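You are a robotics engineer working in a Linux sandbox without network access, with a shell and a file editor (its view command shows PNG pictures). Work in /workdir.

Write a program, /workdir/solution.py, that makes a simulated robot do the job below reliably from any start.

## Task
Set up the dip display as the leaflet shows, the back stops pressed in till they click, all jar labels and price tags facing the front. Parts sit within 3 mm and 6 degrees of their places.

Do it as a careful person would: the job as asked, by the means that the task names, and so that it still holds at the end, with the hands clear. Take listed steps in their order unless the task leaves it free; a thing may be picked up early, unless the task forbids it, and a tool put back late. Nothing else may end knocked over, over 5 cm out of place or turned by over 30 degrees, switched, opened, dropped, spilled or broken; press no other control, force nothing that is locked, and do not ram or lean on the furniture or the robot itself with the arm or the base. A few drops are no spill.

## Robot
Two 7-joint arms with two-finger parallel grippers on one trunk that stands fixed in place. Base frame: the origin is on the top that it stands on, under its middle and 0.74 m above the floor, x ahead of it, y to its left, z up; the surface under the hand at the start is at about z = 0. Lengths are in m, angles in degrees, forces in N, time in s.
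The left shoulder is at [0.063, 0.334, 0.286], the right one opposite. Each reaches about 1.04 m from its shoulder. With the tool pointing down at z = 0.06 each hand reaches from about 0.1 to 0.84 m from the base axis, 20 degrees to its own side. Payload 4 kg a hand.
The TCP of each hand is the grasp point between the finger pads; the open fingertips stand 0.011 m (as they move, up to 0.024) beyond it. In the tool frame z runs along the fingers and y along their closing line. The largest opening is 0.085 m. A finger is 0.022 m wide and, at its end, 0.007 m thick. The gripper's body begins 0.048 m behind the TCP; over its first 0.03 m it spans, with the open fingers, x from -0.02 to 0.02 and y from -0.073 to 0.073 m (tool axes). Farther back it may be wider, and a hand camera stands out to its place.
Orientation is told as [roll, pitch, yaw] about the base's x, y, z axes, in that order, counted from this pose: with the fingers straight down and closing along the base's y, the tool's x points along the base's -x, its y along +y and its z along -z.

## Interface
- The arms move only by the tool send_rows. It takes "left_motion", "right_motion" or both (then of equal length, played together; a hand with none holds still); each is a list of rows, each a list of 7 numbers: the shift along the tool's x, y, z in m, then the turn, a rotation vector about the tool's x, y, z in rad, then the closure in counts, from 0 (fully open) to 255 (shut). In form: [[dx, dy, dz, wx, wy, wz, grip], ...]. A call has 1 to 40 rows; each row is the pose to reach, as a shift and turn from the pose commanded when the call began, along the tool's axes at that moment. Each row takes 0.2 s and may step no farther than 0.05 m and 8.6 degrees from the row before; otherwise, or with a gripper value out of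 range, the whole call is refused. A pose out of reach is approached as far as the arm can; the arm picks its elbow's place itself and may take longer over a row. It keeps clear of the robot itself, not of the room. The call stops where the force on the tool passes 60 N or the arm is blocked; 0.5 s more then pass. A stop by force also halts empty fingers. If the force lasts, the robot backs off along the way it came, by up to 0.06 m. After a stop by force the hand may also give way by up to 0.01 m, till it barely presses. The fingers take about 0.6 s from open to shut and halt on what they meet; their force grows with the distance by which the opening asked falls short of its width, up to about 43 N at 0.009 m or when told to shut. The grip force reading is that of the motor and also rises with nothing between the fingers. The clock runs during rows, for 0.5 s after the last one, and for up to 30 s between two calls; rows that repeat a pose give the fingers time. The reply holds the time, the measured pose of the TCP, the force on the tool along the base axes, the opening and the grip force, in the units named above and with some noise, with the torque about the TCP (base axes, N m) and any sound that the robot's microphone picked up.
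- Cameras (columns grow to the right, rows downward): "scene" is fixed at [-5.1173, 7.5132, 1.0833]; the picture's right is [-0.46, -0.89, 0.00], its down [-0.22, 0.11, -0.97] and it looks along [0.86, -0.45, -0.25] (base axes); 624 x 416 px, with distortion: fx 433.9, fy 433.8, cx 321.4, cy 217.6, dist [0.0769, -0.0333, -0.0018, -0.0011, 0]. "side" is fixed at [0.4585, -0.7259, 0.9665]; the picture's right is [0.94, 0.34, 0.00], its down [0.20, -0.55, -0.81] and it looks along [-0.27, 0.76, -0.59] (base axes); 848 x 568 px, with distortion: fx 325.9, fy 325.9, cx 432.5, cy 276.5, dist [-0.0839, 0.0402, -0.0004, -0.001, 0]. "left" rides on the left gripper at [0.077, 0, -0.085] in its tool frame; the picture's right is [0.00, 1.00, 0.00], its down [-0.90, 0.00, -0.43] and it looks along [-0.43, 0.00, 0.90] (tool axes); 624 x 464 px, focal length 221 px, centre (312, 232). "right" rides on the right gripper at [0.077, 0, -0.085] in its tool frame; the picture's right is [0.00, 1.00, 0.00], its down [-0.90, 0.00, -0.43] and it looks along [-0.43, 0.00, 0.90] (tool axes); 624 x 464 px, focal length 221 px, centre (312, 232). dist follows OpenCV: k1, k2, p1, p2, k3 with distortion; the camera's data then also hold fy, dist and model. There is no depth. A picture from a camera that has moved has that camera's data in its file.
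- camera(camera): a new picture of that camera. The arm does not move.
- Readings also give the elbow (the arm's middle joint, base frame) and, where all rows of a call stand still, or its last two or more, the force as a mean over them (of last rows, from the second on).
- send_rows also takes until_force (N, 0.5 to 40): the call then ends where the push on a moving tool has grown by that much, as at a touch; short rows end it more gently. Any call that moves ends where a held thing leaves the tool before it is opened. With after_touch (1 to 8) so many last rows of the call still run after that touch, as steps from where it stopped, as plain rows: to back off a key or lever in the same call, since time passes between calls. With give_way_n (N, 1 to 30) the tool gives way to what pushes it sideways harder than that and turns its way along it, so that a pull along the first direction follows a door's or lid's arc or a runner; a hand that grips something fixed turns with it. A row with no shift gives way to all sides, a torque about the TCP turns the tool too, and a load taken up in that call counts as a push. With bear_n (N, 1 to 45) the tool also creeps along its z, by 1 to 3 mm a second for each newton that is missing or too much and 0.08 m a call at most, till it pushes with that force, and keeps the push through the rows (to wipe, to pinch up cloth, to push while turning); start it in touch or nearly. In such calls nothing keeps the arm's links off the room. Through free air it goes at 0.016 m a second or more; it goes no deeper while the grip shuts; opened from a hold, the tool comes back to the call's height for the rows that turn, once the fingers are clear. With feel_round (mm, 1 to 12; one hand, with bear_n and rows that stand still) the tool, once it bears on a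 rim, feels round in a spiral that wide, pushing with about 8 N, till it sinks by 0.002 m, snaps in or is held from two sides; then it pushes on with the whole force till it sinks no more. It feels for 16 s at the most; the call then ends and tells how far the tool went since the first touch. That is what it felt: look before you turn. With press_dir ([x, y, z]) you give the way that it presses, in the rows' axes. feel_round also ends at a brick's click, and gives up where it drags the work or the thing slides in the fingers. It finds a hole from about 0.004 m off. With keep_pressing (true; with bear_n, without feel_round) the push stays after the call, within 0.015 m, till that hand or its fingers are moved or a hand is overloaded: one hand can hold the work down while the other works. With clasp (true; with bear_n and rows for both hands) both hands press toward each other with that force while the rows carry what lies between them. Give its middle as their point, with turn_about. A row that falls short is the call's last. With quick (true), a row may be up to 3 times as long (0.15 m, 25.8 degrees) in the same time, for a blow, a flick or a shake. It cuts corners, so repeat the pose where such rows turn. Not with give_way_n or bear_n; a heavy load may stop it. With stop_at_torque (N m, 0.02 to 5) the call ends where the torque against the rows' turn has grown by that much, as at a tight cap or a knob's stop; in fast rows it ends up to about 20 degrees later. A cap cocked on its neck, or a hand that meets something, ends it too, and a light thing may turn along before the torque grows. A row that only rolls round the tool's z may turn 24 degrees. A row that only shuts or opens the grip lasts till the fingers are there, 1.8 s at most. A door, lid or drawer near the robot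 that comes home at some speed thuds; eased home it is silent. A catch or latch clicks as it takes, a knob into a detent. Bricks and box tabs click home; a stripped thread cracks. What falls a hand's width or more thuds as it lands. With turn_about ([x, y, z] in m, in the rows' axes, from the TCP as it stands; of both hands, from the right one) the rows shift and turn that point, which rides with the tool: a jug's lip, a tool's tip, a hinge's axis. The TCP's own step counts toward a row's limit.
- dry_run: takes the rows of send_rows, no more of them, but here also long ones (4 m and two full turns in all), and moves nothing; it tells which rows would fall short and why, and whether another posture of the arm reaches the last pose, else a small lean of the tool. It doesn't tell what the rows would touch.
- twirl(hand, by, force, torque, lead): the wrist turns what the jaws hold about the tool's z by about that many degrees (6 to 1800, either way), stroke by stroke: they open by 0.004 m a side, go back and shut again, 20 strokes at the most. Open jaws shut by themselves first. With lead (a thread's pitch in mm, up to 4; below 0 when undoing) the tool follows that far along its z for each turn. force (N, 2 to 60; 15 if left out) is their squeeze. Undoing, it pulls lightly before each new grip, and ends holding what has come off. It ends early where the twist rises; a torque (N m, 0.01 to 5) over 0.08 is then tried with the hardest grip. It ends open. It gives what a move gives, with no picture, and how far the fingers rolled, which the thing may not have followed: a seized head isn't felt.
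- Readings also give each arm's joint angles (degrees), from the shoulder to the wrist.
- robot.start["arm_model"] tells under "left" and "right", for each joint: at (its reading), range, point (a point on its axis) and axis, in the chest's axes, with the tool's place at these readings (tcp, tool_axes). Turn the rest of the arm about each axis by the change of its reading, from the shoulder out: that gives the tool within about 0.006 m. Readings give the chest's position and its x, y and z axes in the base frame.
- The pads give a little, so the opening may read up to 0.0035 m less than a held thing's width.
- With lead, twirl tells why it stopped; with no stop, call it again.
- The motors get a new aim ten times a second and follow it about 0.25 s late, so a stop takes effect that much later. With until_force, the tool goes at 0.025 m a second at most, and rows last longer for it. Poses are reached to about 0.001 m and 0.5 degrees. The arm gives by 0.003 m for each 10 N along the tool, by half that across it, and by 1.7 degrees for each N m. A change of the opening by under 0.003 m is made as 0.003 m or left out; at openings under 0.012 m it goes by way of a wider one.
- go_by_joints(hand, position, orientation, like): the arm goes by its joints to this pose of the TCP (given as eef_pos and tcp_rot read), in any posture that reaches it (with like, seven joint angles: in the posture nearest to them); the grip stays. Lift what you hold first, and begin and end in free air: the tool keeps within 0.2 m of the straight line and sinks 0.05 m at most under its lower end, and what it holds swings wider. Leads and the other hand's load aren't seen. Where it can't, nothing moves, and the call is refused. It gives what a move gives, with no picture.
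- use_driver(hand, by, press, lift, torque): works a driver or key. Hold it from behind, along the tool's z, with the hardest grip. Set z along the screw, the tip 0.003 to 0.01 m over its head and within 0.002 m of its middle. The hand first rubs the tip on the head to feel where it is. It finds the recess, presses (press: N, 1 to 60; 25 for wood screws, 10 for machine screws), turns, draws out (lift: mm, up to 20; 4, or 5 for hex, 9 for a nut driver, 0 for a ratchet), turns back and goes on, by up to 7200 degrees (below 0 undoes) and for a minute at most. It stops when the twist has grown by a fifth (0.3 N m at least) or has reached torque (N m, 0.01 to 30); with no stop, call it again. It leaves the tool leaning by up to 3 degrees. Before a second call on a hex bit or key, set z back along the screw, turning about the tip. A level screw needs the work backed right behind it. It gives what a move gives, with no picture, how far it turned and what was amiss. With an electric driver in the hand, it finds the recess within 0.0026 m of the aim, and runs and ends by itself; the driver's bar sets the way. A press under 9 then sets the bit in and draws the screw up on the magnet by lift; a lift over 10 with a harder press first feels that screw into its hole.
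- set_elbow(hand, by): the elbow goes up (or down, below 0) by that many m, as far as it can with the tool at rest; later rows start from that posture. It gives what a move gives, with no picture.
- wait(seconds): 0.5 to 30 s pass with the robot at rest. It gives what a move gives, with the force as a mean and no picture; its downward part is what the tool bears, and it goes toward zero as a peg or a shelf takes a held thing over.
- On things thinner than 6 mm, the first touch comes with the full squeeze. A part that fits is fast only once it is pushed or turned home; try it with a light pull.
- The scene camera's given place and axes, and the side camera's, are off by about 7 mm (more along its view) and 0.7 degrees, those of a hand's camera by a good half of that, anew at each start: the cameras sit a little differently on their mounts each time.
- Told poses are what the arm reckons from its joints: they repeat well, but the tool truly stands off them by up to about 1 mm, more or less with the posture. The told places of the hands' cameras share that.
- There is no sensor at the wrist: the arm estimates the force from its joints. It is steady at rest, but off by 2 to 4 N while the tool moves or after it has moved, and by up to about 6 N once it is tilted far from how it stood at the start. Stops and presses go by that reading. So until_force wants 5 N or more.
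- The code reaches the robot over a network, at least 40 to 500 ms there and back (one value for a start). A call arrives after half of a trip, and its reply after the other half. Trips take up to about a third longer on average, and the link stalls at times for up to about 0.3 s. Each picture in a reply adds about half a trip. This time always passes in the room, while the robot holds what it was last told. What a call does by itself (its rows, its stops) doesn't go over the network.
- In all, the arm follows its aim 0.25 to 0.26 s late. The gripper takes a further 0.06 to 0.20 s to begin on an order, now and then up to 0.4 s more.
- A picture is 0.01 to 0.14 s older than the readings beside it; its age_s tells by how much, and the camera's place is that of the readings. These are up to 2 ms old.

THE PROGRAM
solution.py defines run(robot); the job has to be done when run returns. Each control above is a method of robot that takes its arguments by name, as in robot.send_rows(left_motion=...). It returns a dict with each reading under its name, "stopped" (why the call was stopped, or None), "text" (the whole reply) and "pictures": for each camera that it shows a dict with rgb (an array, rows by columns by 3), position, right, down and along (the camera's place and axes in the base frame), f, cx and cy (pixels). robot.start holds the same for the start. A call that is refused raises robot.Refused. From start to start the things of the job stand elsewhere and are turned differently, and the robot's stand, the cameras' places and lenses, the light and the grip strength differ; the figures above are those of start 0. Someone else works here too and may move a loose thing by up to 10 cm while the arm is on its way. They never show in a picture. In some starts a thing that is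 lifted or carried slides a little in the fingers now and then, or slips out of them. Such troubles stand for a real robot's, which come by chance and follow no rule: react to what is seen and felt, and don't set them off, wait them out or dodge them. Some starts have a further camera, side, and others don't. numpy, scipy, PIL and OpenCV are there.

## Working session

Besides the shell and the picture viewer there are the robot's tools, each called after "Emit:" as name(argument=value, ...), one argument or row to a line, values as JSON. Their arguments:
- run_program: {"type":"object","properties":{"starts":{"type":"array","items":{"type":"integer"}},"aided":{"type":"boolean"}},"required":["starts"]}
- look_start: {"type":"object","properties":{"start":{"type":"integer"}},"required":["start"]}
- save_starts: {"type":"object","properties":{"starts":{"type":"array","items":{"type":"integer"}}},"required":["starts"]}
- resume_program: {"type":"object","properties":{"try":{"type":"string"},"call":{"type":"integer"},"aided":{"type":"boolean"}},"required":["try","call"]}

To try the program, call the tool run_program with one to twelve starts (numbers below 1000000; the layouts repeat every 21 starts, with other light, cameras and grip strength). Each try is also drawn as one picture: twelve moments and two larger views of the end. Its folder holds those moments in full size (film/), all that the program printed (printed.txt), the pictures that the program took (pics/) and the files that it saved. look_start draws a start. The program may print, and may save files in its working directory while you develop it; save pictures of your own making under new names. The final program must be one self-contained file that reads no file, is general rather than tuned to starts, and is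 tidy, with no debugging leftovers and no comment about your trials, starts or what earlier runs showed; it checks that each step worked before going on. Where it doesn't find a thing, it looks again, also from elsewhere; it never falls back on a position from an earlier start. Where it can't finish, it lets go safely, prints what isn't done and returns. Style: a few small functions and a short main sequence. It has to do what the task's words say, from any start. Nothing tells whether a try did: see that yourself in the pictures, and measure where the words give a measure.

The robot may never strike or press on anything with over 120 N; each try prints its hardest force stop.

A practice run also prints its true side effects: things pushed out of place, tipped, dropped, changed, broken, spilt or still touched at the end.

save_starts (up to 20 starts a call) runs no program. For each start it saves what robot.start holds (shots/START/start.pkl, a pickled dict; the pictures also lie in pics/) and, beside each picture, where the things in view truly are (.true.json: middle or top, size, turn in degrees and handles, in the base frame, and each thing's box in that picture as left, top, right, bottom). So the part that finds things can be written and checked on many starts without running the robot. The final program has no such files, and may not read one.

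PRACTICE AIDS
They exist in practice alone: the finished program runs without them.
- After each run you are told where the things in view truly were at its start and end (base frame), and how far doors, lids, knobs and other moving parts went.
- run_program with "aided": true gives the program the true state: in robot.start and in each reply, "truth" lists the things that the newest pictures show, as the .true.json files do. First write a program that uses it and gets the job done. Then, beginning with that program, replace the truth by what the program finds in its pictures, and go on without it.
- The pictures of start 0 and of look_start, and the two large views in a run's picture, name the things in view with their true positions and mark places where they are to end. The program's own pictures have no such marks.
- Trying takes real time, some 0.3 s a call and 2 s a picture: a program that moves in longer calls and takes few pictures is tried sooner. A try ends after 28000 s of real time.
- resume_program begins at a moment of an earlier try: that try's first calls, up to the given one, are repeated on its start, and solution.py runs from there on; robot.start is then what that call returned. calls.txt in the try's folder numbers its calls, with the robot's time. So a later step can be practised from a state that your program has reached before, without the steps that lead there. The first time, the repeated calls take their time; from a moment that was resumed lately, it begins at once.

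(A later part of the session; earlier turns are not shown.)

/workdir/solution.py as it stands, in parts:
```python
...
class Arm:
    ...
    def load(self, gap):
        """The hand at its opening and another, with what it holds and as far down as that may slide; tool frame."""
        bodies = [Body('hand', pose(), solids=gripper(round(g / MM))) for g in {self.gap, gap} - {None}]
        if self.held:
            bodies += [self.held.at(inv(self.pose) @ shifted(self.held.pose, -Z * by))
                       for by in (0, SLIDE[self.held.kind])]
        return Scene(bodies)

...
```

View /workdir/end042.png

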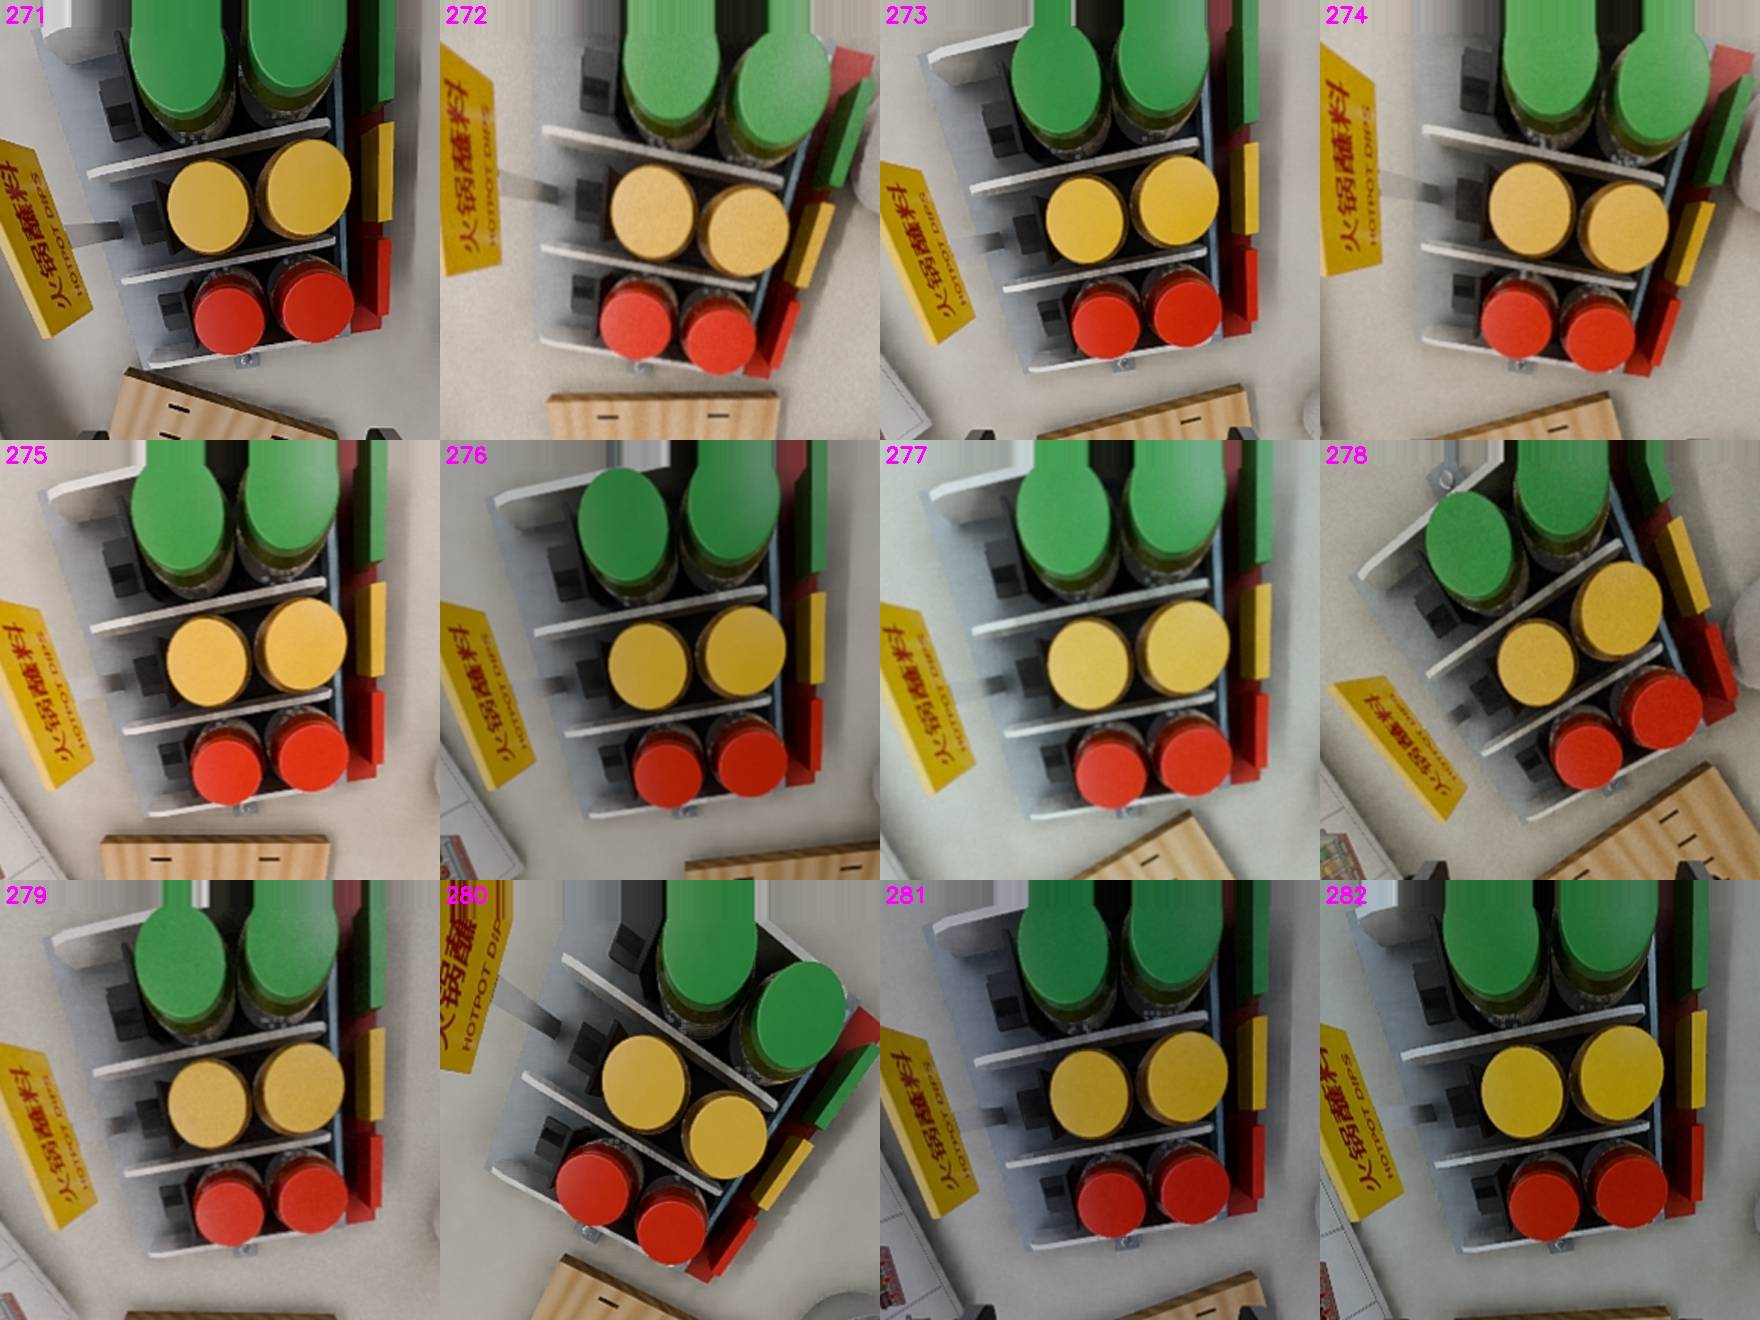

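Emit:
run_program(
  starts=[283,284,285,286,287,288,289,290,291,292,293,294],
  aided=false,
)

```text
start 283: the program ran to its end; ended at 1810 s after 975 calls; force stops 0; side effects: none; picture: runs/043_start283/film.png
truly, at the start (base frame, m): lane divider middle [0.23, 0.053, 0.034], turned -70.0 degrees; lane divider middle [0.242, 0.019, 0.034], turned -70.0 degrees; lane divider middle [0.254, -0.015, 0.034], turned -70.0 degrees; lane divider middle [0.267, -0.048, 0.034], turned -70.0 degrees; front fence middle [0.217, 0.087, 0.023], turned 20.0 degrees; red bean curd jar middle [0.285, -0.545, 0.037], turned -130.0 degrees; red bean curd jar middle [0.389, -0.648, 0.037], turned -31.0 degrees; yellow price tag middle [0.088, -0.558, 0.026], turned -118.0 degrees; yellow sesame dip jar middle [0.27, -0.632, 0.037], turned -93.0 degrees; yellow sesame dip jar middle [0.413, -0.366, 0.037], turned -75.0 degrees; green price tag middle [0.053, -0.624, 0.026], turned -118.0 degrees; green chive dip jar middle [0.295, -0.456, 0.037], turned -46.0 degrees; green chive dip jar middle [0.384, -0.494, 0.037], turned -152.0 degrees; offer flag middle [0.087, -0.7, 0.083], turned -28.0 degrees; back stop middle [0.181, -0.522, 0.037], turned -118.0 degrees; back stop middle [0.111, -0.654, 0.037], turned -118.0 degrees
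truly, at the end (base frame, m): lane divider middle [0.24, -0.148, 0.034], turned -90.0 degrees; lane divider middle [0.24, -0.216, 0.034], turned -90.0 degrees; lane divider middle [0.24, -0.284, 0.034], turned -90.0 degrees; lane divider middle [0.24, -0.352, 0.034], turned -90.0 degrees; front fence middle [0.153, -0.251, 0.023], turned -90.0 degrees; red price tag middle [0.126, -0.182, 0.026], turned -90.0 degrees; red bean curd jar middle [0.242, -0.182, 0.057], turned -90.0 degrees; red bean curd jar middle [0.184, -0.182, 0.057], turned -88.0 degrees; yellow price tag middle [0.126, -0.25, 0.026], turned -90.0 degrees; yellow sesame dip jar middle [0.185, -0.249, 0.057], turned -90.0 degrees; yellow sesame dip jar middle [0.242, -0.25, 0.057], turned -91.0 degrees; green price tag middle [0.126, -0.318, 0.026], turned -90.0 degrees; green chive dip jar middle [0.242, -0.318, 0.057], turned -90.0 degrees; green chive dip jar middle [0.185, -0.32, 0.057], turned -89.0 degrees; offer flag middle [0.32, -0.25, 0.084], turned -90.0 degrees; back stop middle [0.287, -0.25, 0.039], turned -90.0 degrees
Mishap: the green jar is 2 mm out of place
Mishap: the label of the green jar is turned by 3 degrees

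start 284: the program ran to its end; ended at 1211 s after 737 calls; force stops 0; side effects: none; picture: runs/043_start284/film.png
truly, at the start (base frame, m): lane divider middle [0.314, 0.507, 0.034], turned -92.0 degrees; lane divider middle [0.312, 0.471, 0.034], turned -92.0 degrees; lane divider middle [0.311, 0.435, 0.034], turned -92.0 degrees; lane divider middle [0.309, 0.399, 0.034], turned -92.0 degrees; front fence middle [0.315, 0.543, 0.023], turned -2.0 degrees; red bean curd jar middle [0.292, -0.099, 0.037], turned -108.0 degrees; red bean curd jar middle [0.507, -0.136, 0.037], turned -41.0 degrees; yellow sesame dip jar middle [0.397, -0.198, 0.037], turned -87.0 degrees; yellow sesame dip jar middle [0.44, 0.031, 0.037], turned -90.0 degrees; green chive dip jar middle [0.301, 0.005, 0.037], turned -43.0 degrees; green chive dip jar middle [0.411, -0.078, 0.037], turned -142.0 degrees; offer flag middle [0.184, -0.213, 0.083], turned 2.0 degrees; back stop middle [0.178, -0.012, 0.037], turned -88.0 degrees; back stop middle [0.18, -0.087, 0.037], turned -88.0 degrees; back stop middle [0.183, -0.162, 0.037], turned -88.0 degrees; fence holder middle [0.312, 0.471, 0.01], turned -92.0 degrees
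truly, at the end (base frame, m): lane divider middle [0.29, 0.302, 0.034], turned -90.0 degrees; lane divider middle [0.29, 0.234, 0.034], turned -90.0 degrees; lane divider middle [0.29, 0.166, 0.034], turned -90.0 degrees; lane divider middle [0.29, 0.098, 0.034], turned -90.0 degrees; front fence middle [0.203, 0.2, 0.023], turned -90.0 degrees; red price tag middle [0.176, 0.268, 0.026], turned -90.0 degrees; red bean curd jar middle [0.292, 0.269, 0.057], turned -92.0 degrees; red bean curd jar middle [0.234, 0.269, 0.057], turned -89.0 degrees; yellow price tag middle [0.176, 0.2, 0.026], turned -90.0 degrees; yellow sesame dip jar middle [0.236, 0.2, 0.057], turned -91.0 degrees; yellow sesame dip jar middle [0.292, 0.2, 0.057], turned -91.0 degrees; green price tag middle [0.176, 0.132, 0.026], turned -90.0 degrees; green chive dip jar middle [0.292, 0.132, 0.057], turned -92.0 degrees; green chive dip jar middle [0.235, 0.132, 0.057], turned -90.0 degrees; offer flag middle [0.37, 0.2, 0.084], turned -90.0 degrees; back stop middle [0.337, 0.268, 0.039], turned -90.0 degrees

start 285: the program ran to its end; ended at 1329 s after 821 calls; force stops 0; side effects: none; picture: runs/043_start285/film.png
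truly, at the start (base frame, m): lane divider middle [0.207, 0.131, 0.034], turned -66.0 degrees; lane divider middle [0.222, 0.098, 0.034], turned -66.0 degrees; lane divider middle [0.237, 0.065, 0.034], turned -66.0 degrees; lane divider middle [0.251, 0.032, 0.034], turned -66.0 degrees; front fence middle [0.193, 0.164, 0.023], turned 24.0 degrees; red price tag middle [0.16, -0.464, 0.026], turned -84.0 degrees; red bean curd jar middle [0.335, -0.495, 0.037], turned -130.0 degrees; red bean curd jar middle [0.443, -0.611, 0.037], turned -45.0 degrees; yellow price tag middle [0.168, -0.539, 0.026], turned -84.0 degrees; yellow sesame dip jar middle [0.339, -0.628, 0.037], turned -76.0 degrees; yellow sesame dip jar middle [0.439, -0.377, 0.037], turned -98.0 degrees; green price tag middle [0.176, -0.613, 0.026], turned -84.0 degrees; green chive dip jar middle [0.335, -0.41, 0.037], turned -35.0 degrees; green chive dip jar middle [0.427, -0.483, 0.037], turned -158.0 degrees; offer flag middle [0.247, -0.657, 0.083], turned 6.0 degrees; back stop middle [0.225, -0.457, 0.037], turned -84.0 degrees
truly, at the end (base frame, m): lane divider middle [0.29, -0.098, 0.034], turned -90.0 degrees; lane divider middle [0.29, -0.166, 0.034], turned -90.0 degrees; lane divider middle [0.29, -0.234, 0.034], turned -90.0 degrees; lane divider middle [0.29, -0.302, 0.034], turned -90.0 degrees; front fence middle [0.203, -0.2, 0.023], turned -90.0 degrees; red price tag middle [0.176, -0.132, 0.026], turned -90.0 degrees; red bean curd jar middle [0.291, -0.132, 0.057], turned -90.0 degrees; red bean curd jar middle [0.235, -0.132, 0.057], turned -89.0 degrees; yellow price tag middle [0.176, -0.2, 0.026], turned -90.0 degrees; yellow sesame dip jar middle [0.235, -0.2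, 0.057], turned -91.0 degrees; yellow sesame dip jar middle [0.292, -0.2, 0.057], turned -91.0 degrees; green price tag middle [0.176, -0.268, 0.026], turned -90.0 degrees; green chive dip jar middle [0.292, -0.268, 0.057], turned -90.0 degrees; green chive dip jar middle [0.235, -0.269, 0.057], turned -90.0 degrees; offer flag middle [0.37, -0.2, 0.084], turned -90.0 degrees; back stop middle [0.337, -0.2, 0.039], turned -90.0 degrees

start 286: the program ran to its end; ended at 1377 s after 826 calls; force stops 0; side effects: none; picture: runs/043_start286/film.png
truly, at the start (base frame, m): lane divider middle [0.269, 0.553, 0.034], turned -100.0 degrees; lane divider middle [0.263, 0.518, 0.034], turned -100.0 degrees; lane divider middle [0.257, 0.482, 0.034], turned -100.0 degrees; lane divider middle [0.251, 0.447, 0.034], turned -100.0 degrees; front fence middle [0.275, 0.589, 0.023], turned -10.0 degrees; red bean curd jar middle [0.285, -0.045, 0.037], turned -130.0 degrees; red bean curd jar middle [0.414, -0.156, 0.037], turned -59.0 degrees; yellow sesame dip jar middle [0.253, -0.171, 0.037], turned -38.0 degrees; yellow sesame dip jar middle [0.381, 0.048, 0.037], turned -121.0 degrees; green chive dip jar middle [0.245, 0.053, 0.037], turned -37.0 degrees; green chive dip jar middle [0.402, -0.059, 0.037], turned 175.0 degrees; offer flag middle [0.157, -0.177, 0.083], turned 2.0 degrees; back stop middle [0.15, 0.024, 0.037], turned -88.0 degrees; back stop middle [0.152, -0.051, 0.037], turned -88.0 degrees; back stop middle [0.155, -0.126, 0.037], turned -88.0 degrees; leaflet middle [0.579, 0.28, 0.133], turned -103.0 degrees
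truly, at the end (base frame, m): lane divider middle [0.24, 0.284, 0.034], turned -90.0 degrees; lane divider middle [0.24, 0.352, 0.034], turned -90.0 degrees; lane divider middle [0.24, 0.216, 0.034], turned -90.0 degrees; lane divider middle [0.24, 0.148, 0.034], turned -90.0 degrees; front fence middle [0.153, 0.25, 0.023], turned -90.0 degrees; red price tag middle [0.126, 0.318, 0.026], turned -90.0 degrees; red bean curd jar middle [0.241, 0.319, 0.057], turned -92.0 degrees; red bean curd jar middle [0.185, 0.317, 0.057], turned -89.0 degrees; yellow price tag middle [0.126, 0.25, 0.026], turned -90.0 degrees; yellow sesame dip jar middle [0.185, 0.25, 0.057], turned -88.0 degrees; yellow sesame dip jar middle [0.243, 0.249, 0.057], turned -91.0 degrees; green price tag middle [0.126, 0.182, 0.026], turned -90.0 degrees; green chive dip jar middle [0.242, 0.181, 0.057], turned -90.0 degrees; green chive dip jar middle [0.184, 0.183, 0.057], turned -91.0 degrees; offer flag middle [0.32, 0.25, 0.084], turned -90.0 degrees; back stop middle [0.287, 0.25, 0.039], turned -90.0 degrees
Mishap: the yellow jar has been moved

start 287: the program ran to its end; ended at 1666 s after 1040 calls; force stops 0; side effects: none; picture: runs/043_start287/film.png
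truly, at the start (base frame, m): lane divider middle [0.226, 0.083, 0.034], turned -96.0 degrees; lane divider middle [0.223, 0.047, 0.034], turned -96.0 degrees; lane divider middle [0.219, 0.011, 0.034], turned -96.0 degrees; lane divider middle [0.215, -0.025, 0.034], turned -96.0 degrees; front fence middle [0.23, 0.119, 0.023], turned -6.0 degrees; red price tag middle [0.01, -0.5, 0.026], turned -68.0 degrees; red bean curd jar middle [0.285, -0.545, 0.037], turned -130.0 degrees; red bean curd jar middle [0.391, -0.672, 0.037], turned -20.0 degrees; yellow price tag middle [0.038, -0.57, 0.026], turned -68.0 degrees; yellow sesame dip jar middle [0.29, -0.638, 0.037], turned -85.0 degrees; yellow sesame dip jar middle [0.388, -0.408, 0.037], turned -70.0 degrees; green price tag middle [0.066, -0.639, 0.026], turned -68.0 degrees; green chive dip jar middle [0.281, -0.461, 0.037], turned -19.0 degrees; green chive dip jar middle [0.426, -0.544, 0.037], turned -128.0 degrees; offer flag middle [0.145, -0.663, 0.083], turned 22.0 degrees; back stop middle [0.07, -0.476, 0.037], turned -68.0 degrees
truly, at the end (base frame, m): lane divider middle [0.24, -0.148, 0.034], turned -90.0 degrees; lane divider middle [0.24, -0.216, 0.034], turned -90.0 degrees; lane divider middle [0.24, -0.284, 0.034], turned -90.0 degrees; lane divider middle [0.24, -0.352, 0.034], turned -90.0 degrees; front fence middle [0.153, -0.25, 0.023], turned -90.0 degrees; red price tag middle [0.126, -0.182, 0.026], turned -90.0 degrees; red bean curd jar middle [0.242, -0.181, 0.057], turned -89.0 degrees; red bean curd jar middle [0.186, -0.181, 0.057], turned -90.0 degrees; yellow price tag middle [0.126, -0.25, 0.026], turned -90.0 degrees; yellow sesame dip jar middle [0.184, -0.25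, 0.057], turned -91.0 degrees; yellow sesame dip jar middle [0.242, -0.25, 0.057], turned -91.0 degrees; green price tag middle [0.126, -0.318, 0.026], turned -90.0 degrees; green chive dip jar middle [0.243, -0.319, 0.057], turned -90.0 degrees; green chive dip jar middle [0.184, -0.318, 0.057], turned -88.0 degrees; offer flag middle [0.32, -0.25, 0.084], turned -90.0 degrees; back stop middle [0.287, -0.182, 0.039], turned -90.0 degrees
Mishap: the flag is 4 mm out of place

start 288: the program ran to its end; ended at 1677 s after 902 calls; force stops 0; side effects: none; picture: runs/043_start288/film.png
truly, at the start (base frame, m): lane divider middle [0.193, 0.103, 0.034], turned -96.0 degrees; lane divider middle [0.189, 0.067, 0.034], turned -96.0 degrees; lane divider middle [0.185, 0.032, 0.034], turned -96.0 degrees; lane divider middle [0.181, -0.004, 0.034], turned -96.0 degrees; front fence middle [0.197, 0.139, 0.023], turned -6.0 degrees; red price tag middle [0.135, -0.458, 0.026], turned -79.0 degrees; red bean curd jar middle [0.335, -0.495, 0.037], turned -130.0 degrees; red bean curd jar middle [0.504, -0.508, 0.037], turned -8.0 degrees; yellow price tag middle [0.15, -0.532, 0.026], turned -79.0 degrees; yellow sesame dip jar middle [0.323, -0.618, 0.037], turned -87.0 degrees; yellow sesame dip jar middle [0.423, -0.384, 0.037], turned -96.0 degrees; green price tag middle [0.165, -0.605, 0.026], turned -79.0 degrees; green chive dip jar middle [0.335, -0.408, 0.037], turned -32.0 degrees; green chive dip jar middle [0.42, -0.495, 0.037], turned -130.0 degrees; offer flag middle [0.239, -0.642, 0.083], turned 11.0 degrees; back stop middle [0.199, -0.445, 0.037], turned -79.0 degrees
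truly, at the end (base frame, m): lane divider middle [0.29, -0.098, 0.034], turned -90.0 degrees; lane divider middle [0.29, -0.166, 0.034], turned -90.0 degrees; lane divider middle [0.29, -0.234, 0.034], turned -90.0 degrees; lane divider middle [0.29, -0.302, 0.034], turned -90.0 degrees; front fence middle [0.203, -0.2, 0.023], turned -90.0 degrees; red price tag middle [0.176, -0.132, 0.026], turned -90.0 degrees; red bean curd jar middle [0.291, -0.132, 0.057], turned -88.0 degrees; red bean curd jar middle [0.234, -0.132, 0.057], turned -89.0 degrees; yellow price tag middle [0.176, -0.2, 0.026], turned -91.0 degrees; yellow sesame dip jar middle [0.234, -0.201, 0.057], turned -91.0 degrees; yellow sesame dip jar middle [0.292, -0.2, 0.057], turned -92.0 degrees; green price tag middle [0.176, -0.268, 0.026], turned -90.0 degrees; green chive dip jar middle [0.291, -0.269, 0.057], turned -90.0 degrees; green chive dip jar middle [0.233, -0.269, 0.057], turned -90.0 degrees; offer flag middle [0.37, -0.2, 0.084], turned -90.0 degrees; back stop middle [0.337, -0.2, 0.039], turned -90.0 degrees
Mishap: the label of the yellow jar is turned by 3 degrees
Mishap: the label of the green jar is turned by 3 degrees

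start 289: the program ran to its end; ended at 1403 s after 911 calls; force stops 0; side effects: none; picture: runs/043_start289/film.png
truly, at the start (base frame, m): lane divider middle [0.239, 0.54, 0.034], turned -86.0 degrees; lane divider middle [0.242, 0.504, 0.034], turned -86.0 degrees; lane divider middle [0.245, 0.468, 0.034], turned -86.0 degrees; lane divider middle [0.248, 0.432, 0.034], turned -86.0 degrees; front fence middle [0.236, 0.576, 0.023], turned 4.0 degrees; red bean curd jar middle [0.285, -0.045, 0.037], turned -130.0 degrees; red bean curd jar middle [0.39, -0.146, 0.037], turned 3.0 degrees; yellow sesame dip jar middle [0.305, -0.16, 0.037], turned -53.0 degrees; yellow sesame dip jar middle [0.397, 0.1, 0.037], turned -100.0 degrees; green chive dip jar middle [0.263, 0.049, 0.037], turned -33.0 degrees; green chive dip jar middle [0.38, -0.048, 0.037], turned -95.0 degrees; offer flag middle [0.146, -0.142, 0.083], turned -8.0 degrees; back stop middle [0.176, 0.057, 0.037], turned -98.0 degrees; back stop middle [0.165, -0.017, 0.037], turned -98.0 degrees; back stop middle [0.154, -0.092, 0.037], turned -98.0 degrees; shelf fittings carton middle [0.605, 0.69, 0.065], turned -88.0 degrees
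truly, at the end (base frame, m): lane divider middle [0.24, 0.352, 0.034], turned -90.0 degrees; lane divider middle [0.24, 0.284, 0.034], turned -90.0 degrees; lane divider middle [0.24, 0.216, 0.034], turned -90.0 degrees; lane divider middle [0.24, 0.148, 0.034], turned -90.0 degrees; front fence middle [0.153, 0.25, 0.023], turned -90.0 degrees; red price tag middle [0.126, 0.318, 0.026], turned -90.0 degrees; red bean curd jar middle [0.241, 0.318, 0.057], turned -90.0 degrees; red bean curd jar middle [0.185, 0.318, 0.057], turned -90.0 degrees; yellow price tag middle [0.126, 0.25, 0.026], turned -90.0 degrees; yellow sesame dip jar middle [0.185, 0.25, 0.057], turned -90.0 degrees; yellow sesame dip jar middle [0.241, 0.25, 0.057], turned -91.0 degrees; green price tag middle [0.126, 0.182, 0.026], turned -90.0 degrees; green chive dip jar middle [0.241, 0.183, 0.057], turned -90.0 degrees; green chive dip jar middle [0.185, 0.183, 0.057], turned -90.0 degrees; offer flag middle [0.32, 0.25, 0.084], turned -90.0 degrees; back stop middle [0.287, 0.25, 0.039], turned -91.0 degrees
Mishap: the label of the red jar is turned by 3 degrees
Mishap: the yellow jar has been moved
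Mishap: the yellow jar is 2 mm out of place
Mishap: the green jar is 3 mm out of place

start 290: the program ran to its end; ended at 1209 s after 795 calls; force stops 0; side effects: none; picture: runs/043_start290/film.png
truly, at the start (base frame, m): lane divider middle [0.256, 0.499, 0.034], turned -83.0 degrees; lane divider middle [0.26, 0.464, 0.034], turned -83.0 degrees; lane divider middle [0.265, 0.428, 0.034], turned -83.0 degrees; lane divider middle [0.269, 0.392, 0.034], turned -83.0 degrees; front fence middle [0.251, 0.535, 0.023], turned 7.0 degrees; red price tag middle [0.121, -0.015, 0.026], turned -72.0 degrees; red bean curd jar middle [0.335, -0.095, 0.037], turned -130.0 degrees; red bean curd jar middle [0.511, -0.13, 0.037], turned 0.0 degrees; yellow price tag middle [0.144, -0.086, 0.026], turned -72.0 degrees; yellow sesame dip jar middle [0.408, -0.196, 0.037], turned -84.0 degrees; yellow sesame dip jar middle [0.434, 0.028, 0.037], turned -77.0 degrees; green price tag middle [0.167, -0.157, 0.026], turned -72.0 degrees; green chive dip jar middle [0.35, -0.01, 0.037], turned -13.0 degrees; green chive dip jar middle [0.42, -0.095, 0.037], turned -130.0 degrees; offer flag middle [0.244, -0.186, 0.083], turned 18.0 degrees; back stop middle [0.183, 0.005, 0.037], turned -72.0 degrees
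truly, at the end (base frame, m): lane divider middle [0.29, 0.302, 0.034], turned -90.0 degrees; lane divider middle [0.29, 0.234, 0.034], turned -90.0 degrees; lane divider middle [0.29, 0.166, 0.034], turned -90.0 degrees; lane divider middle [0.29, 0.098, 0.034], turned -90.0 degrees; front fence middle [0.203, 0.2, 0.023], turned -90.0 degrees; red price tag middle [0.176, 0.268, 0.026], turned -89.0 degrees; red bean curd jar middle [0.292, 0.269, 0.057], turned -89.0 degrees; red bean curd jar middle [0.235, 0.268, 0.057], turned -92.0 degrees; yellow price tag middle [0.176, 0.2, 0.026], turned -90.0 degrees; yellow sesame dip jar middle [0.235, 0.2, 0.057], turned -90.0 degrees; yellow sesame dip jar middle [0.292, 0.201, 0.057], turned -91.0 degrees; green price tag middle [0.176, 0.132, 0.026], turned -90.0 degrees; green chive dip jar middle [0.292, 0.132, 0.057], turned -90.0 degrees; green chive dip jar middle [0.235, 0.132, 0.057], turned -90.0 degrees; offer flag middle [0.37, 0.2, 0.084], turned -90.0 degrees; back stop middle [0.337, 0.2, 0.039], turned -90.0 degrees

start 291: the program ran to its end; ended at 1783 s after 1061 calls; force stops 0; side effects: none; picture: runs/043_start291/film.png
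truly, at the start (base frame, m): lane divider middle [0.184, 0.032, 0.034], turned -90.0 degrees; lane divider middle [0.184, -0.004, 0.034], turned -90.0 degrees; lane divider middle [0.184, -0.04, 0.034], turned -90.0 degrees; lane divider middle [0.184, -0.076, 0.034], turned -90.0 degrees; front fence middle [0.184, 0.068, 0.023], turned 0.0 degrees; red price tag middle [0.062, -0.476, 0.026], turned -91.0 degrees; red bean curd jar middle [0.285, -0.545, 0.037], turned -130.0 degrees; red bean curd jar middle [0.42, -0.661, 0.037], turned -32.0 degrees; yellow price tag middle [0.061, -0.551, 0.026], turned -91.0 degrees; yellow sesame dip jar middle [0.293, -0.658, 0.037], turned -66.0 degrees; yellow sesame dip jar middle [0.371, -0.442, 0.037], turned -91.0 degrees; green price tag middle [0.06, -0.626, 0.026], turned -91.0 degrees; green chive dip jar middle [0.29, -0.453, 0.037], turned -37.0 degrees; green chive dip jar middle [0.403, -0.56, 0.037], turned -142.0 degrees; offer flag middle [0.125, -0.678, 0.083], turned -1.0 degrees; back stop middle [0.127, -0.477, 0.037], turned -91.0 degrees
truly, at the end (base frame, m): lane divider middle [0.24, -0.148, 0.034], turned -90.0 degrees; lane divider middle [0.24, -0.216, 0.034], turned -90.0 degrees; lane divider middle [0.24, -0.284, 0.034], turned -90.0 degrees; lane divider middle [0.24, -0.352, 0.034], turned -90.0 degrees; front fence middle [0.153, -0.25, 0.023], turned -90.0 degrees; red price tag middle [0.126, -0.182, 0.026], turned -90.0 degrees; red bean curd jar middle [0.242, -0.182, 0.057], turned -89.0 degrees; red bean curd jar middle [0.184, -0.181, 0.057], turned -90.0 degrees; yellow price tag middle [0.126, -0.25, 0.026], turned -90.0 degrees; yellow sesame dip jar middle [0.185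, -0.25, 0.057], turned -91.0 degrees; yellow sesame dip jar middle [0.241, -0.249, 0.057], turned -91.0 degrees; green price tag middle [0.126, -0.318, 0.026], turned -90.0 degrees; green chive dip jar middle [0.242, -0.32, 0.057], turned -90.0 degrees; green chive dip jar middle [0.185, -0.317, 0.057], turned -91.0 degrees; offer flag middle [0.32, -0.25, 0.084], turned -90.0 degrees; back stop middle [0.287, -0.25, 0.039], turned -90.0 degrees
Mishap: the green jar is 2 mm out of place
Mishap: the label of the green jar is turned by 8 degrees
Mishap: the green jar has slipped out of the fingers
Mishap: the red jar is 3 mm out of place

start 292: the program ran to its end; ended at 1083 s after 756 calls; force stops 0; side effects: none; picture: runs/043_start292/film.png
truly, at the start (base frame, m): lane divider middle [0.37, 0.487, 0.034], turned -120.0 degrees; lane divider middle [0.352, 0.456, 0.034], turned -120.0 degrees; lane divider middle [0.334, 0.424, 0.034], turned -120.0 degrees; lane divider middle [0.316, 0.393, 0.034], turned -120.0 degrees; front fence middle [0.389, 0.518, 0.023], turned -30.0 degrees; red bean curd jar middle [0.335, -0.095, 0.037], turned -130.0 degrees; red bean curd jar middle [0.487, -0.201, 0.037], turned -16.0 degrees; yellow sesame dip jar middle [0.383, -0.203, 0.037], turned -71.0 degrees; yellow sesame dip jar middle [0.451, 0.101, 0.037], turned -82.0 degrees; green chive dip jar middle [0.269, 0.003, 0.037], turned -70.0 degrees; green chive dip jar middle [0.429, -0.003, 0.037], turned -105.0 degrees; back stop middle [0.172, -0.026, 0.037], turned -91.0 degrees; back stop middle [0.17, -0.101, 0.037], turned -91.0 degrees; back stop middle [0.169, -0.176, 0.037], turned -91.0 degrees; fence holder middle [0.352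, 0.456, 0.01], turned -120.0 degrees; leaflet middle [0.647, 0.167, 0.133], turned -95.0 degrees
truly, at the end (base frame, m): lane divider middle [0.29, 0.234, 0.034], turned -90.0 degrees; lane divider middle [0.29, 0.302, 0.034], turned -90.0 degrees; lane divider middle [0.29, 0.166, 0.034], turned -90.0 degrees; lane divider middle [0.29, 0.098, 0.034], turned -90.0 degrees; front fence middle [0.203, 0.199, 0.023], turned -90.0 degrees; red price tag middle [0.176, 0.268, 0.026], turned -90.0 degrees; red bean curd jar middle [0.292, 0.268, 0.057], turned -88.0 degrees; red bean curd jar middle [0.235, 0.268, 0.057], turned -89.0 degrees; yellow price tag middle [0.176, 0.2, 0.026], turned -90.0 degrees; yellow sesame dip jar middle [0.235, 0.2, 0.057], turned -90.0 degrees; yellow sesame dip jar middle [0.292, 0.2, 0.057], turned -91.0 degrees; green price tag middle [0.176, 0.132, 0.026], turned -90.0 degrees; green chive dip jar middle [0.292, 0.132, 0.057], turned -92.0 degrees; green chive dip jar middle [0.235, 0.132, 0.057], turned -92.0 degrees; offer flag middle [0.37, 0.2, 0.084], turned -90.0 degrees; back stop middle [0.337, 0.268, 0.039], turned -90.0 degrees

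start 293: the program ran to its end; ended at 1846 s after 1074 calls; force stops 0; side effects: none; picture: runs/043_start293/film.png
truly, at the start (base frame, m): lane divider middle [0.188, 0.031, 0.034], turned -79.0 degrees; lane divider middle [0.195, -0.004, 0.034], turned -79.0 degrees; lane divider middle [0.202, -0.039, 0.034], turned -79.0 degrees; lane divider middle [0.209, -0.075, 0.034], turned -79.0 degrees; front fence middle [0.181, 0.067, 0.023], turned 11.0 degrees; red price tag middle [0.094, -0.478, 0.026], turned -88.0 degrees; red bean curd jar middle [0.285, -0.545, 0.037], turned -130.0 degrees; red bean curd jar middle [0.388, -0.674, 0.037], turned -52.0 degrees; yellow price tag middle [0.096, -0.553, 0.026], turned -88.0 degrees; yellow sesame dip jar middle [0.263, -0.634, 0.037], turned -53.0 degrees; yellow sesame dip jar middle [0.412, -0.436, 0.037], turned -80.0 degrees; green price tag middle [0.098, -0.628, 0.026], turned -88.0 degrees; green chive dip jar middle [0.327, -0.433, 0.037], turned -30.0 degrees; green chive dip jar middle [0.402, -0.555, 0.037], turned -144.0 degrees; offer flag middle [0.165, -0.677, 0.083], turned 2.0 degrees; back stop middle [0.158, -0.476, 0.037], turned -88.0 degrees
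truly, at the end (base frame, m): lane divider middle [0.24, -0.148, 0.034], turned -90.0 degrees; lane divider middle [0.24, -0.216, 0.034], turned -90.0 degrees; lane divider middle [0.24, -0.284, 0.034], turned -90.0 degrees; lane divider middle [0.24, -0.352, 0.034], turned -90.0 degrees; front fence middle [0.153, -0.25, 0.023], turned -90.0 degrees; red price tag middle [0.126, -0.182, 0.026], turned -90.0 degrees; red bean curd jar middle [0.242, -0.181, 0.057], turned -89.0 degrees; red bean curd jar middle [0.184, -0.182, 0.057], turned -89.0 degrees; yellow price tag middle [0.126, -0.25, 0.026], turned -90.0 degrees; yellow sesame dip jar middle [0.183, -0.249, 0.057], turned -91.0 degrees; yellow sesame dip jar middle [0.241, -0.251, 0.057], turned -89.0 degrees; green price tag middle [0.126, -0.318, 0.026], turned -90.0 degrees; green chive dip jar middle [0.241, -0.317, 0.057], turned -91.0 degrees; green chive dip jar middle [0.186, -0.317, 0.057], turned -90.0 degrees; offer flag middle [0.32, -0.25, 0.084], turned -90.0 degrees; back stop middle [0.287, -0.25, 0.039], turned -90.0 degrees
Mishap: the label of the green jar is turned by 5 degrees
Mishap: the label of the green jar is turned by 3 degrees
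Mishap: the label of the green jar is turned by 3 degrees

start 294: the program ran to its end; ended at 1345 s after 750 calls; force stops 0; side effects: none; picture: runs/043_start294/film.png
truly, at the start (base frame, m): lane divider middle [0.273, 0.416, 0.034], turned -84.0 degrees; lane divider middle [0.277, 0.38, 0.034], turned -84.0 degrees; lane divider middle [0.281, 0.344, 0.034], turned -84.0 degrees; lane divider middle [0.285, 0.309, 0.034], turned -84.0 degrees; front fence middle [0.269, 0.452, 0.023], turned 6.0 degrees; red bean curd jar middle [0.335, -0.195, 0.037], turned -130.0 degrees; red bean curd jar middle [0.423, -0.296, 0.037], turned -21.0 degrees; yellow sesame dip jar middle [0.334, -0.301, 0.037], turned -65.0 degrees; yellow sesame dip jar middle [0.433, -0.038, 0.037], turned -123.0 degrees; green chive dip jar middle [0.337, -0.103, 0.037], turned -31.0 degrees; green chive dip jar middle [0.431, -0.198, 0.037], turned -116.0 degrees; leaflet middle [0.641, 0.078, 0.133], turned -79.0 degrees; shelf fittings carton middle [0.655, 0.54, 0.065], turned -88.0 degrees; fence holder middle [0.277, 0.38, 0.01], turned -84.0 degrees; tag holder middle [0.196, -0.182, 0.009], turned -82.0 degrees; hotpot dips carton middle [0.665, -0.335, 0.045], turned -92.0 degrees
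truly, at the end (base frame, m): lane divider middle [0.29, 0.202, 0.034], turned -90.0 degrees; lane divider middle [0.29, 0.066, 0.034], turned -90.0 degrees; lane divider middle [0.29, -0.002, 0.034], turned -90.0 degrees; lane divider middle [0.29, 0.134, 0.034], turned -90.0 degrees; front fence middle [0.203, 0.1, 0.023], turned -90.0 degrees; red price tag middle [0.176, 0.168, 0.026], turned -89.0 degrees; red bean curd jar middle [0.292, 0.168, 0.057], turned -92.0 degrees; red bean curd jar middle [0.235, 0.168, 0.057], turned -90.0 degrees; yellow price tag middle [0.176, 0.1, 0.026], turned -90.0 degrees; yellow sesame dip jar middle [0.235, 0.1, 0.057], turned -92.0 degrees; yellow sesame dip jar middle [0.292, 0.099, 0.057], turned -89.0 degrees; green price tag middle [0.176, 0.032, 0.026], turned -90.0 degrees; green chive dip jar middle [0.293, 0.032, 0.057], turned -91.0 degrees; green chive dip jar middle [0.236, 0.032, 0.057], turned -91.0 degrees; offer flag middle [0.37, 0.1, 0.084], turned -90.0 degrees; back stop middle [0.337, 0.168, 0.039], turned -90.0 degrees
```

```bash
cd /workdir && python - <<'EOF'
import glob,os,json,cv2,numpy as np
bases={283:(.24,-.25),284:(.29,.2),285:(.29,-.2),286:(.24,.25),287:(.24,-.25),288:(.29,-.2),289:(.24,.25),290:(.29,.2),291:(.24,-.25),292:(.29,.2),293:(.24,-.25),294:(.29,.1)}
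t=[]
for s,b in bases.items():
    f=max(glob.glob(f'runs/043_start{s}/pics/*.png'),key=lambda p:int(os.path.basename(p).split('_')[0]))
    j=json.load(open(f[:-4]+'.json')); im=cv2.imread(f)
    d=np.array([*b,.04])-j['position']; z=d@j['along']
    u,v=j['cx']+j['f']*(d@j['right'])/z, j['cy']+j['f']*(d@j['down'])/z
    c=cv2.getRectSubPix(im,(290,290),(float(u),max(145.,float(v)))); c=cv2.resize(c,(440,440),interpolation=cv2.INTER_CUBIC)
    cv2.putText(c,str(s),(5,22),0,.7,(255,0,255),2); t.append(c)
cv2.imwrite('end043.png',np.vstack([np.hstack(t[i:i+4]) for i in (0,4,8)]))
EOF
cmp solution.py runs/043_start283/solution.py && echo same; grep -n -i "truth\|open(\|pickle\|imwrite\|imread" solution.py; grep -n "print(" solution.py; cat runs/04[23]_start*/printed.txt | sed 's/red\|green\|yellow//; s/[0-9]\+/N/' | sort | uniq -c; grep -l "slipped" runs/04[23]_start*/printed.txt; grep -l "out of place\|is turned" runs/04[23]_start*/printed.txt | wc -l
```

```text
same
713:def footprint(places, bins):
731:        kernels = [footprint(apply(pose(turn=Z * yaw), p[2]), bins) for p in patches]
981:        outflow = np.array([cv2.filter2D(spread, -1, footprint(apply(turn, area), bins)) for turn in turns])
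1911:            print('Mishap:', why)
1927:        print(f'Stopped: {why}. Not done:', ', '.join(map(str, empty(room, SEATS['base']))))
      4 Mishap: the  jar has been moved
      3 Mishap: the  jar has slipped out of the fingers
      6 Mishap: the  jar is N mm out of place
      3 Mishap: the  tag has slipped out of the fingers
      1 Mishap: the fingers missed the  jar
      1 Mishap: the flag is N mm out of place
     13 Mishap: the label of the  jar is turned by N degrees
runs/042_start271/printed.txt
runs/042_start280/printed.txt
runs/043_start291/printed.txt
10
```

View /workdir/end043.png

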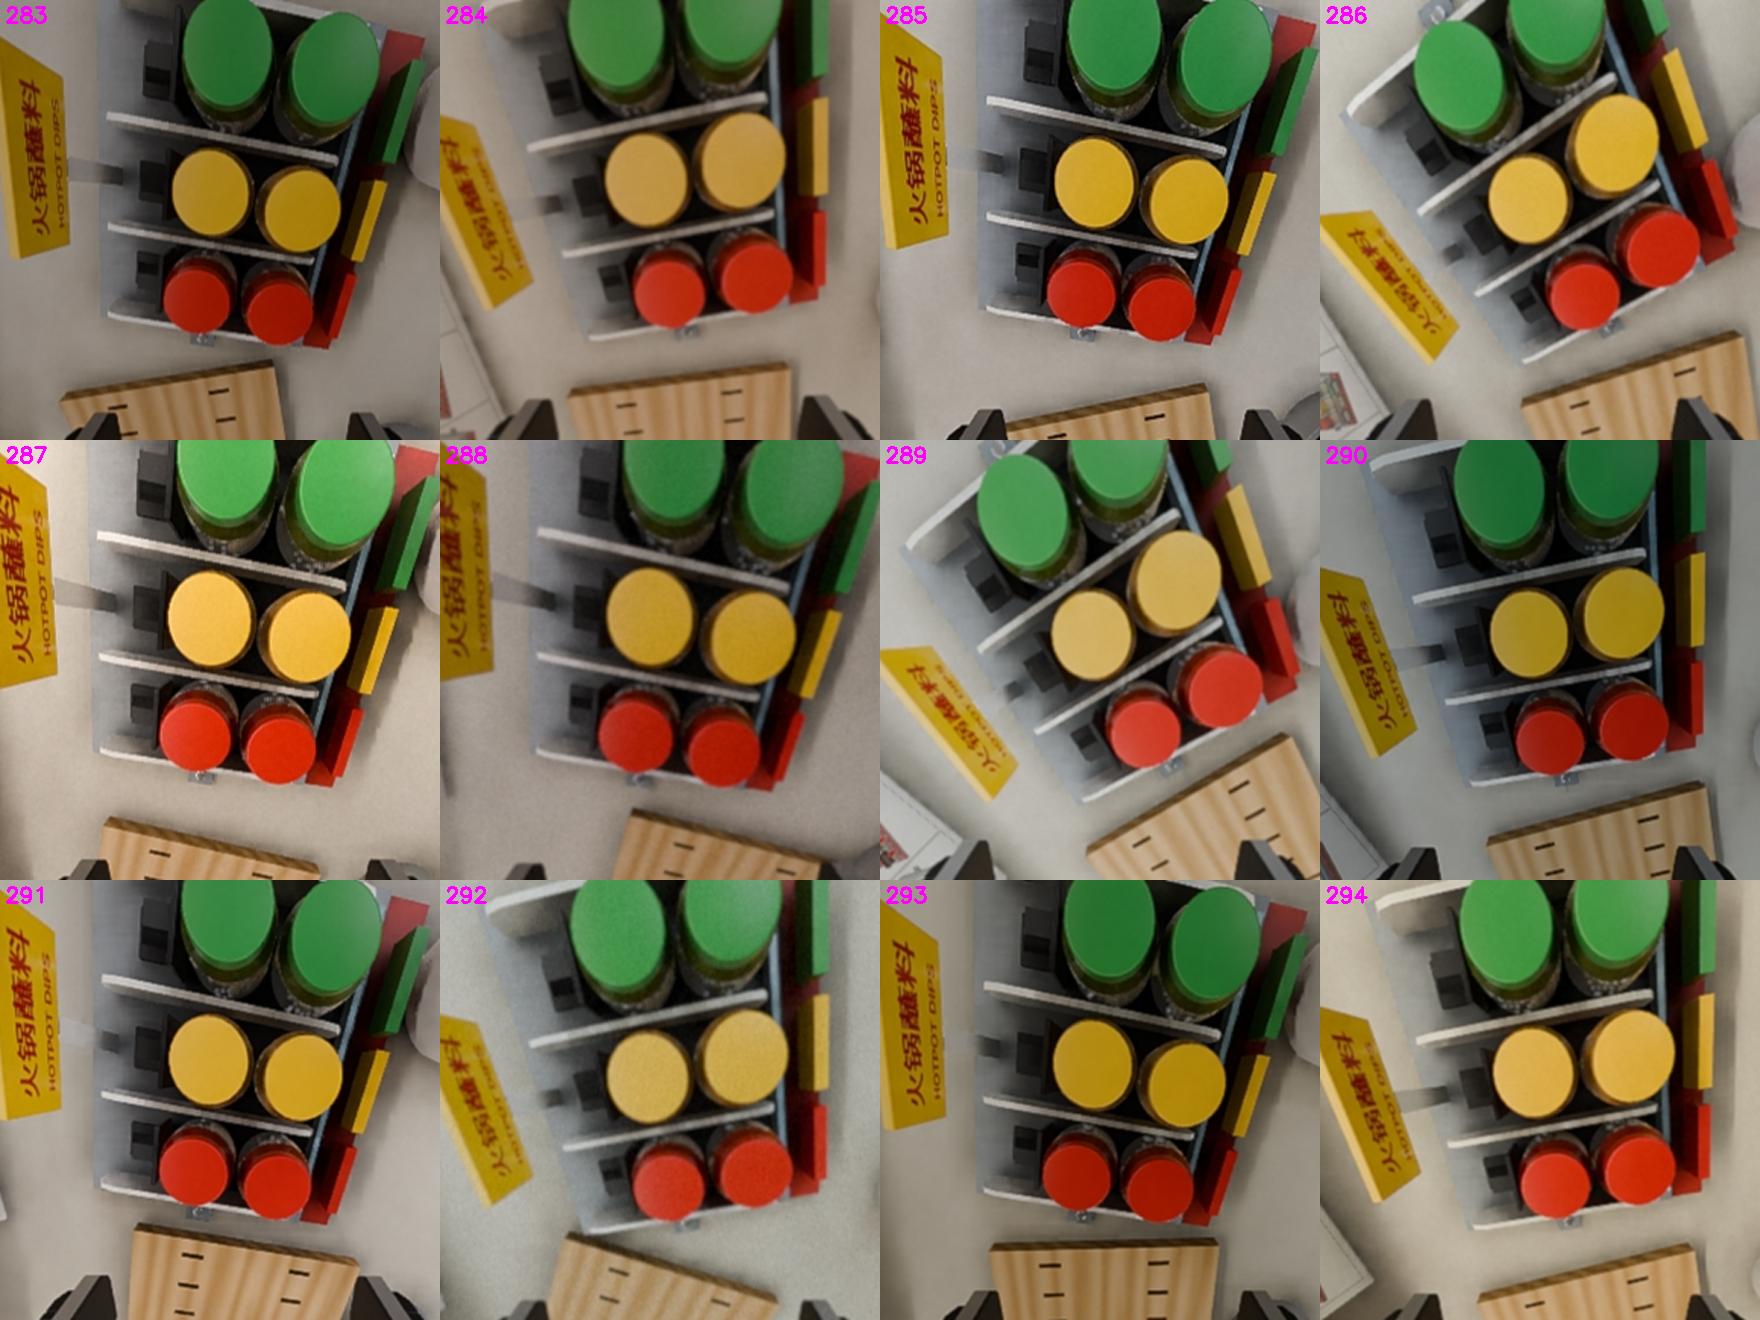

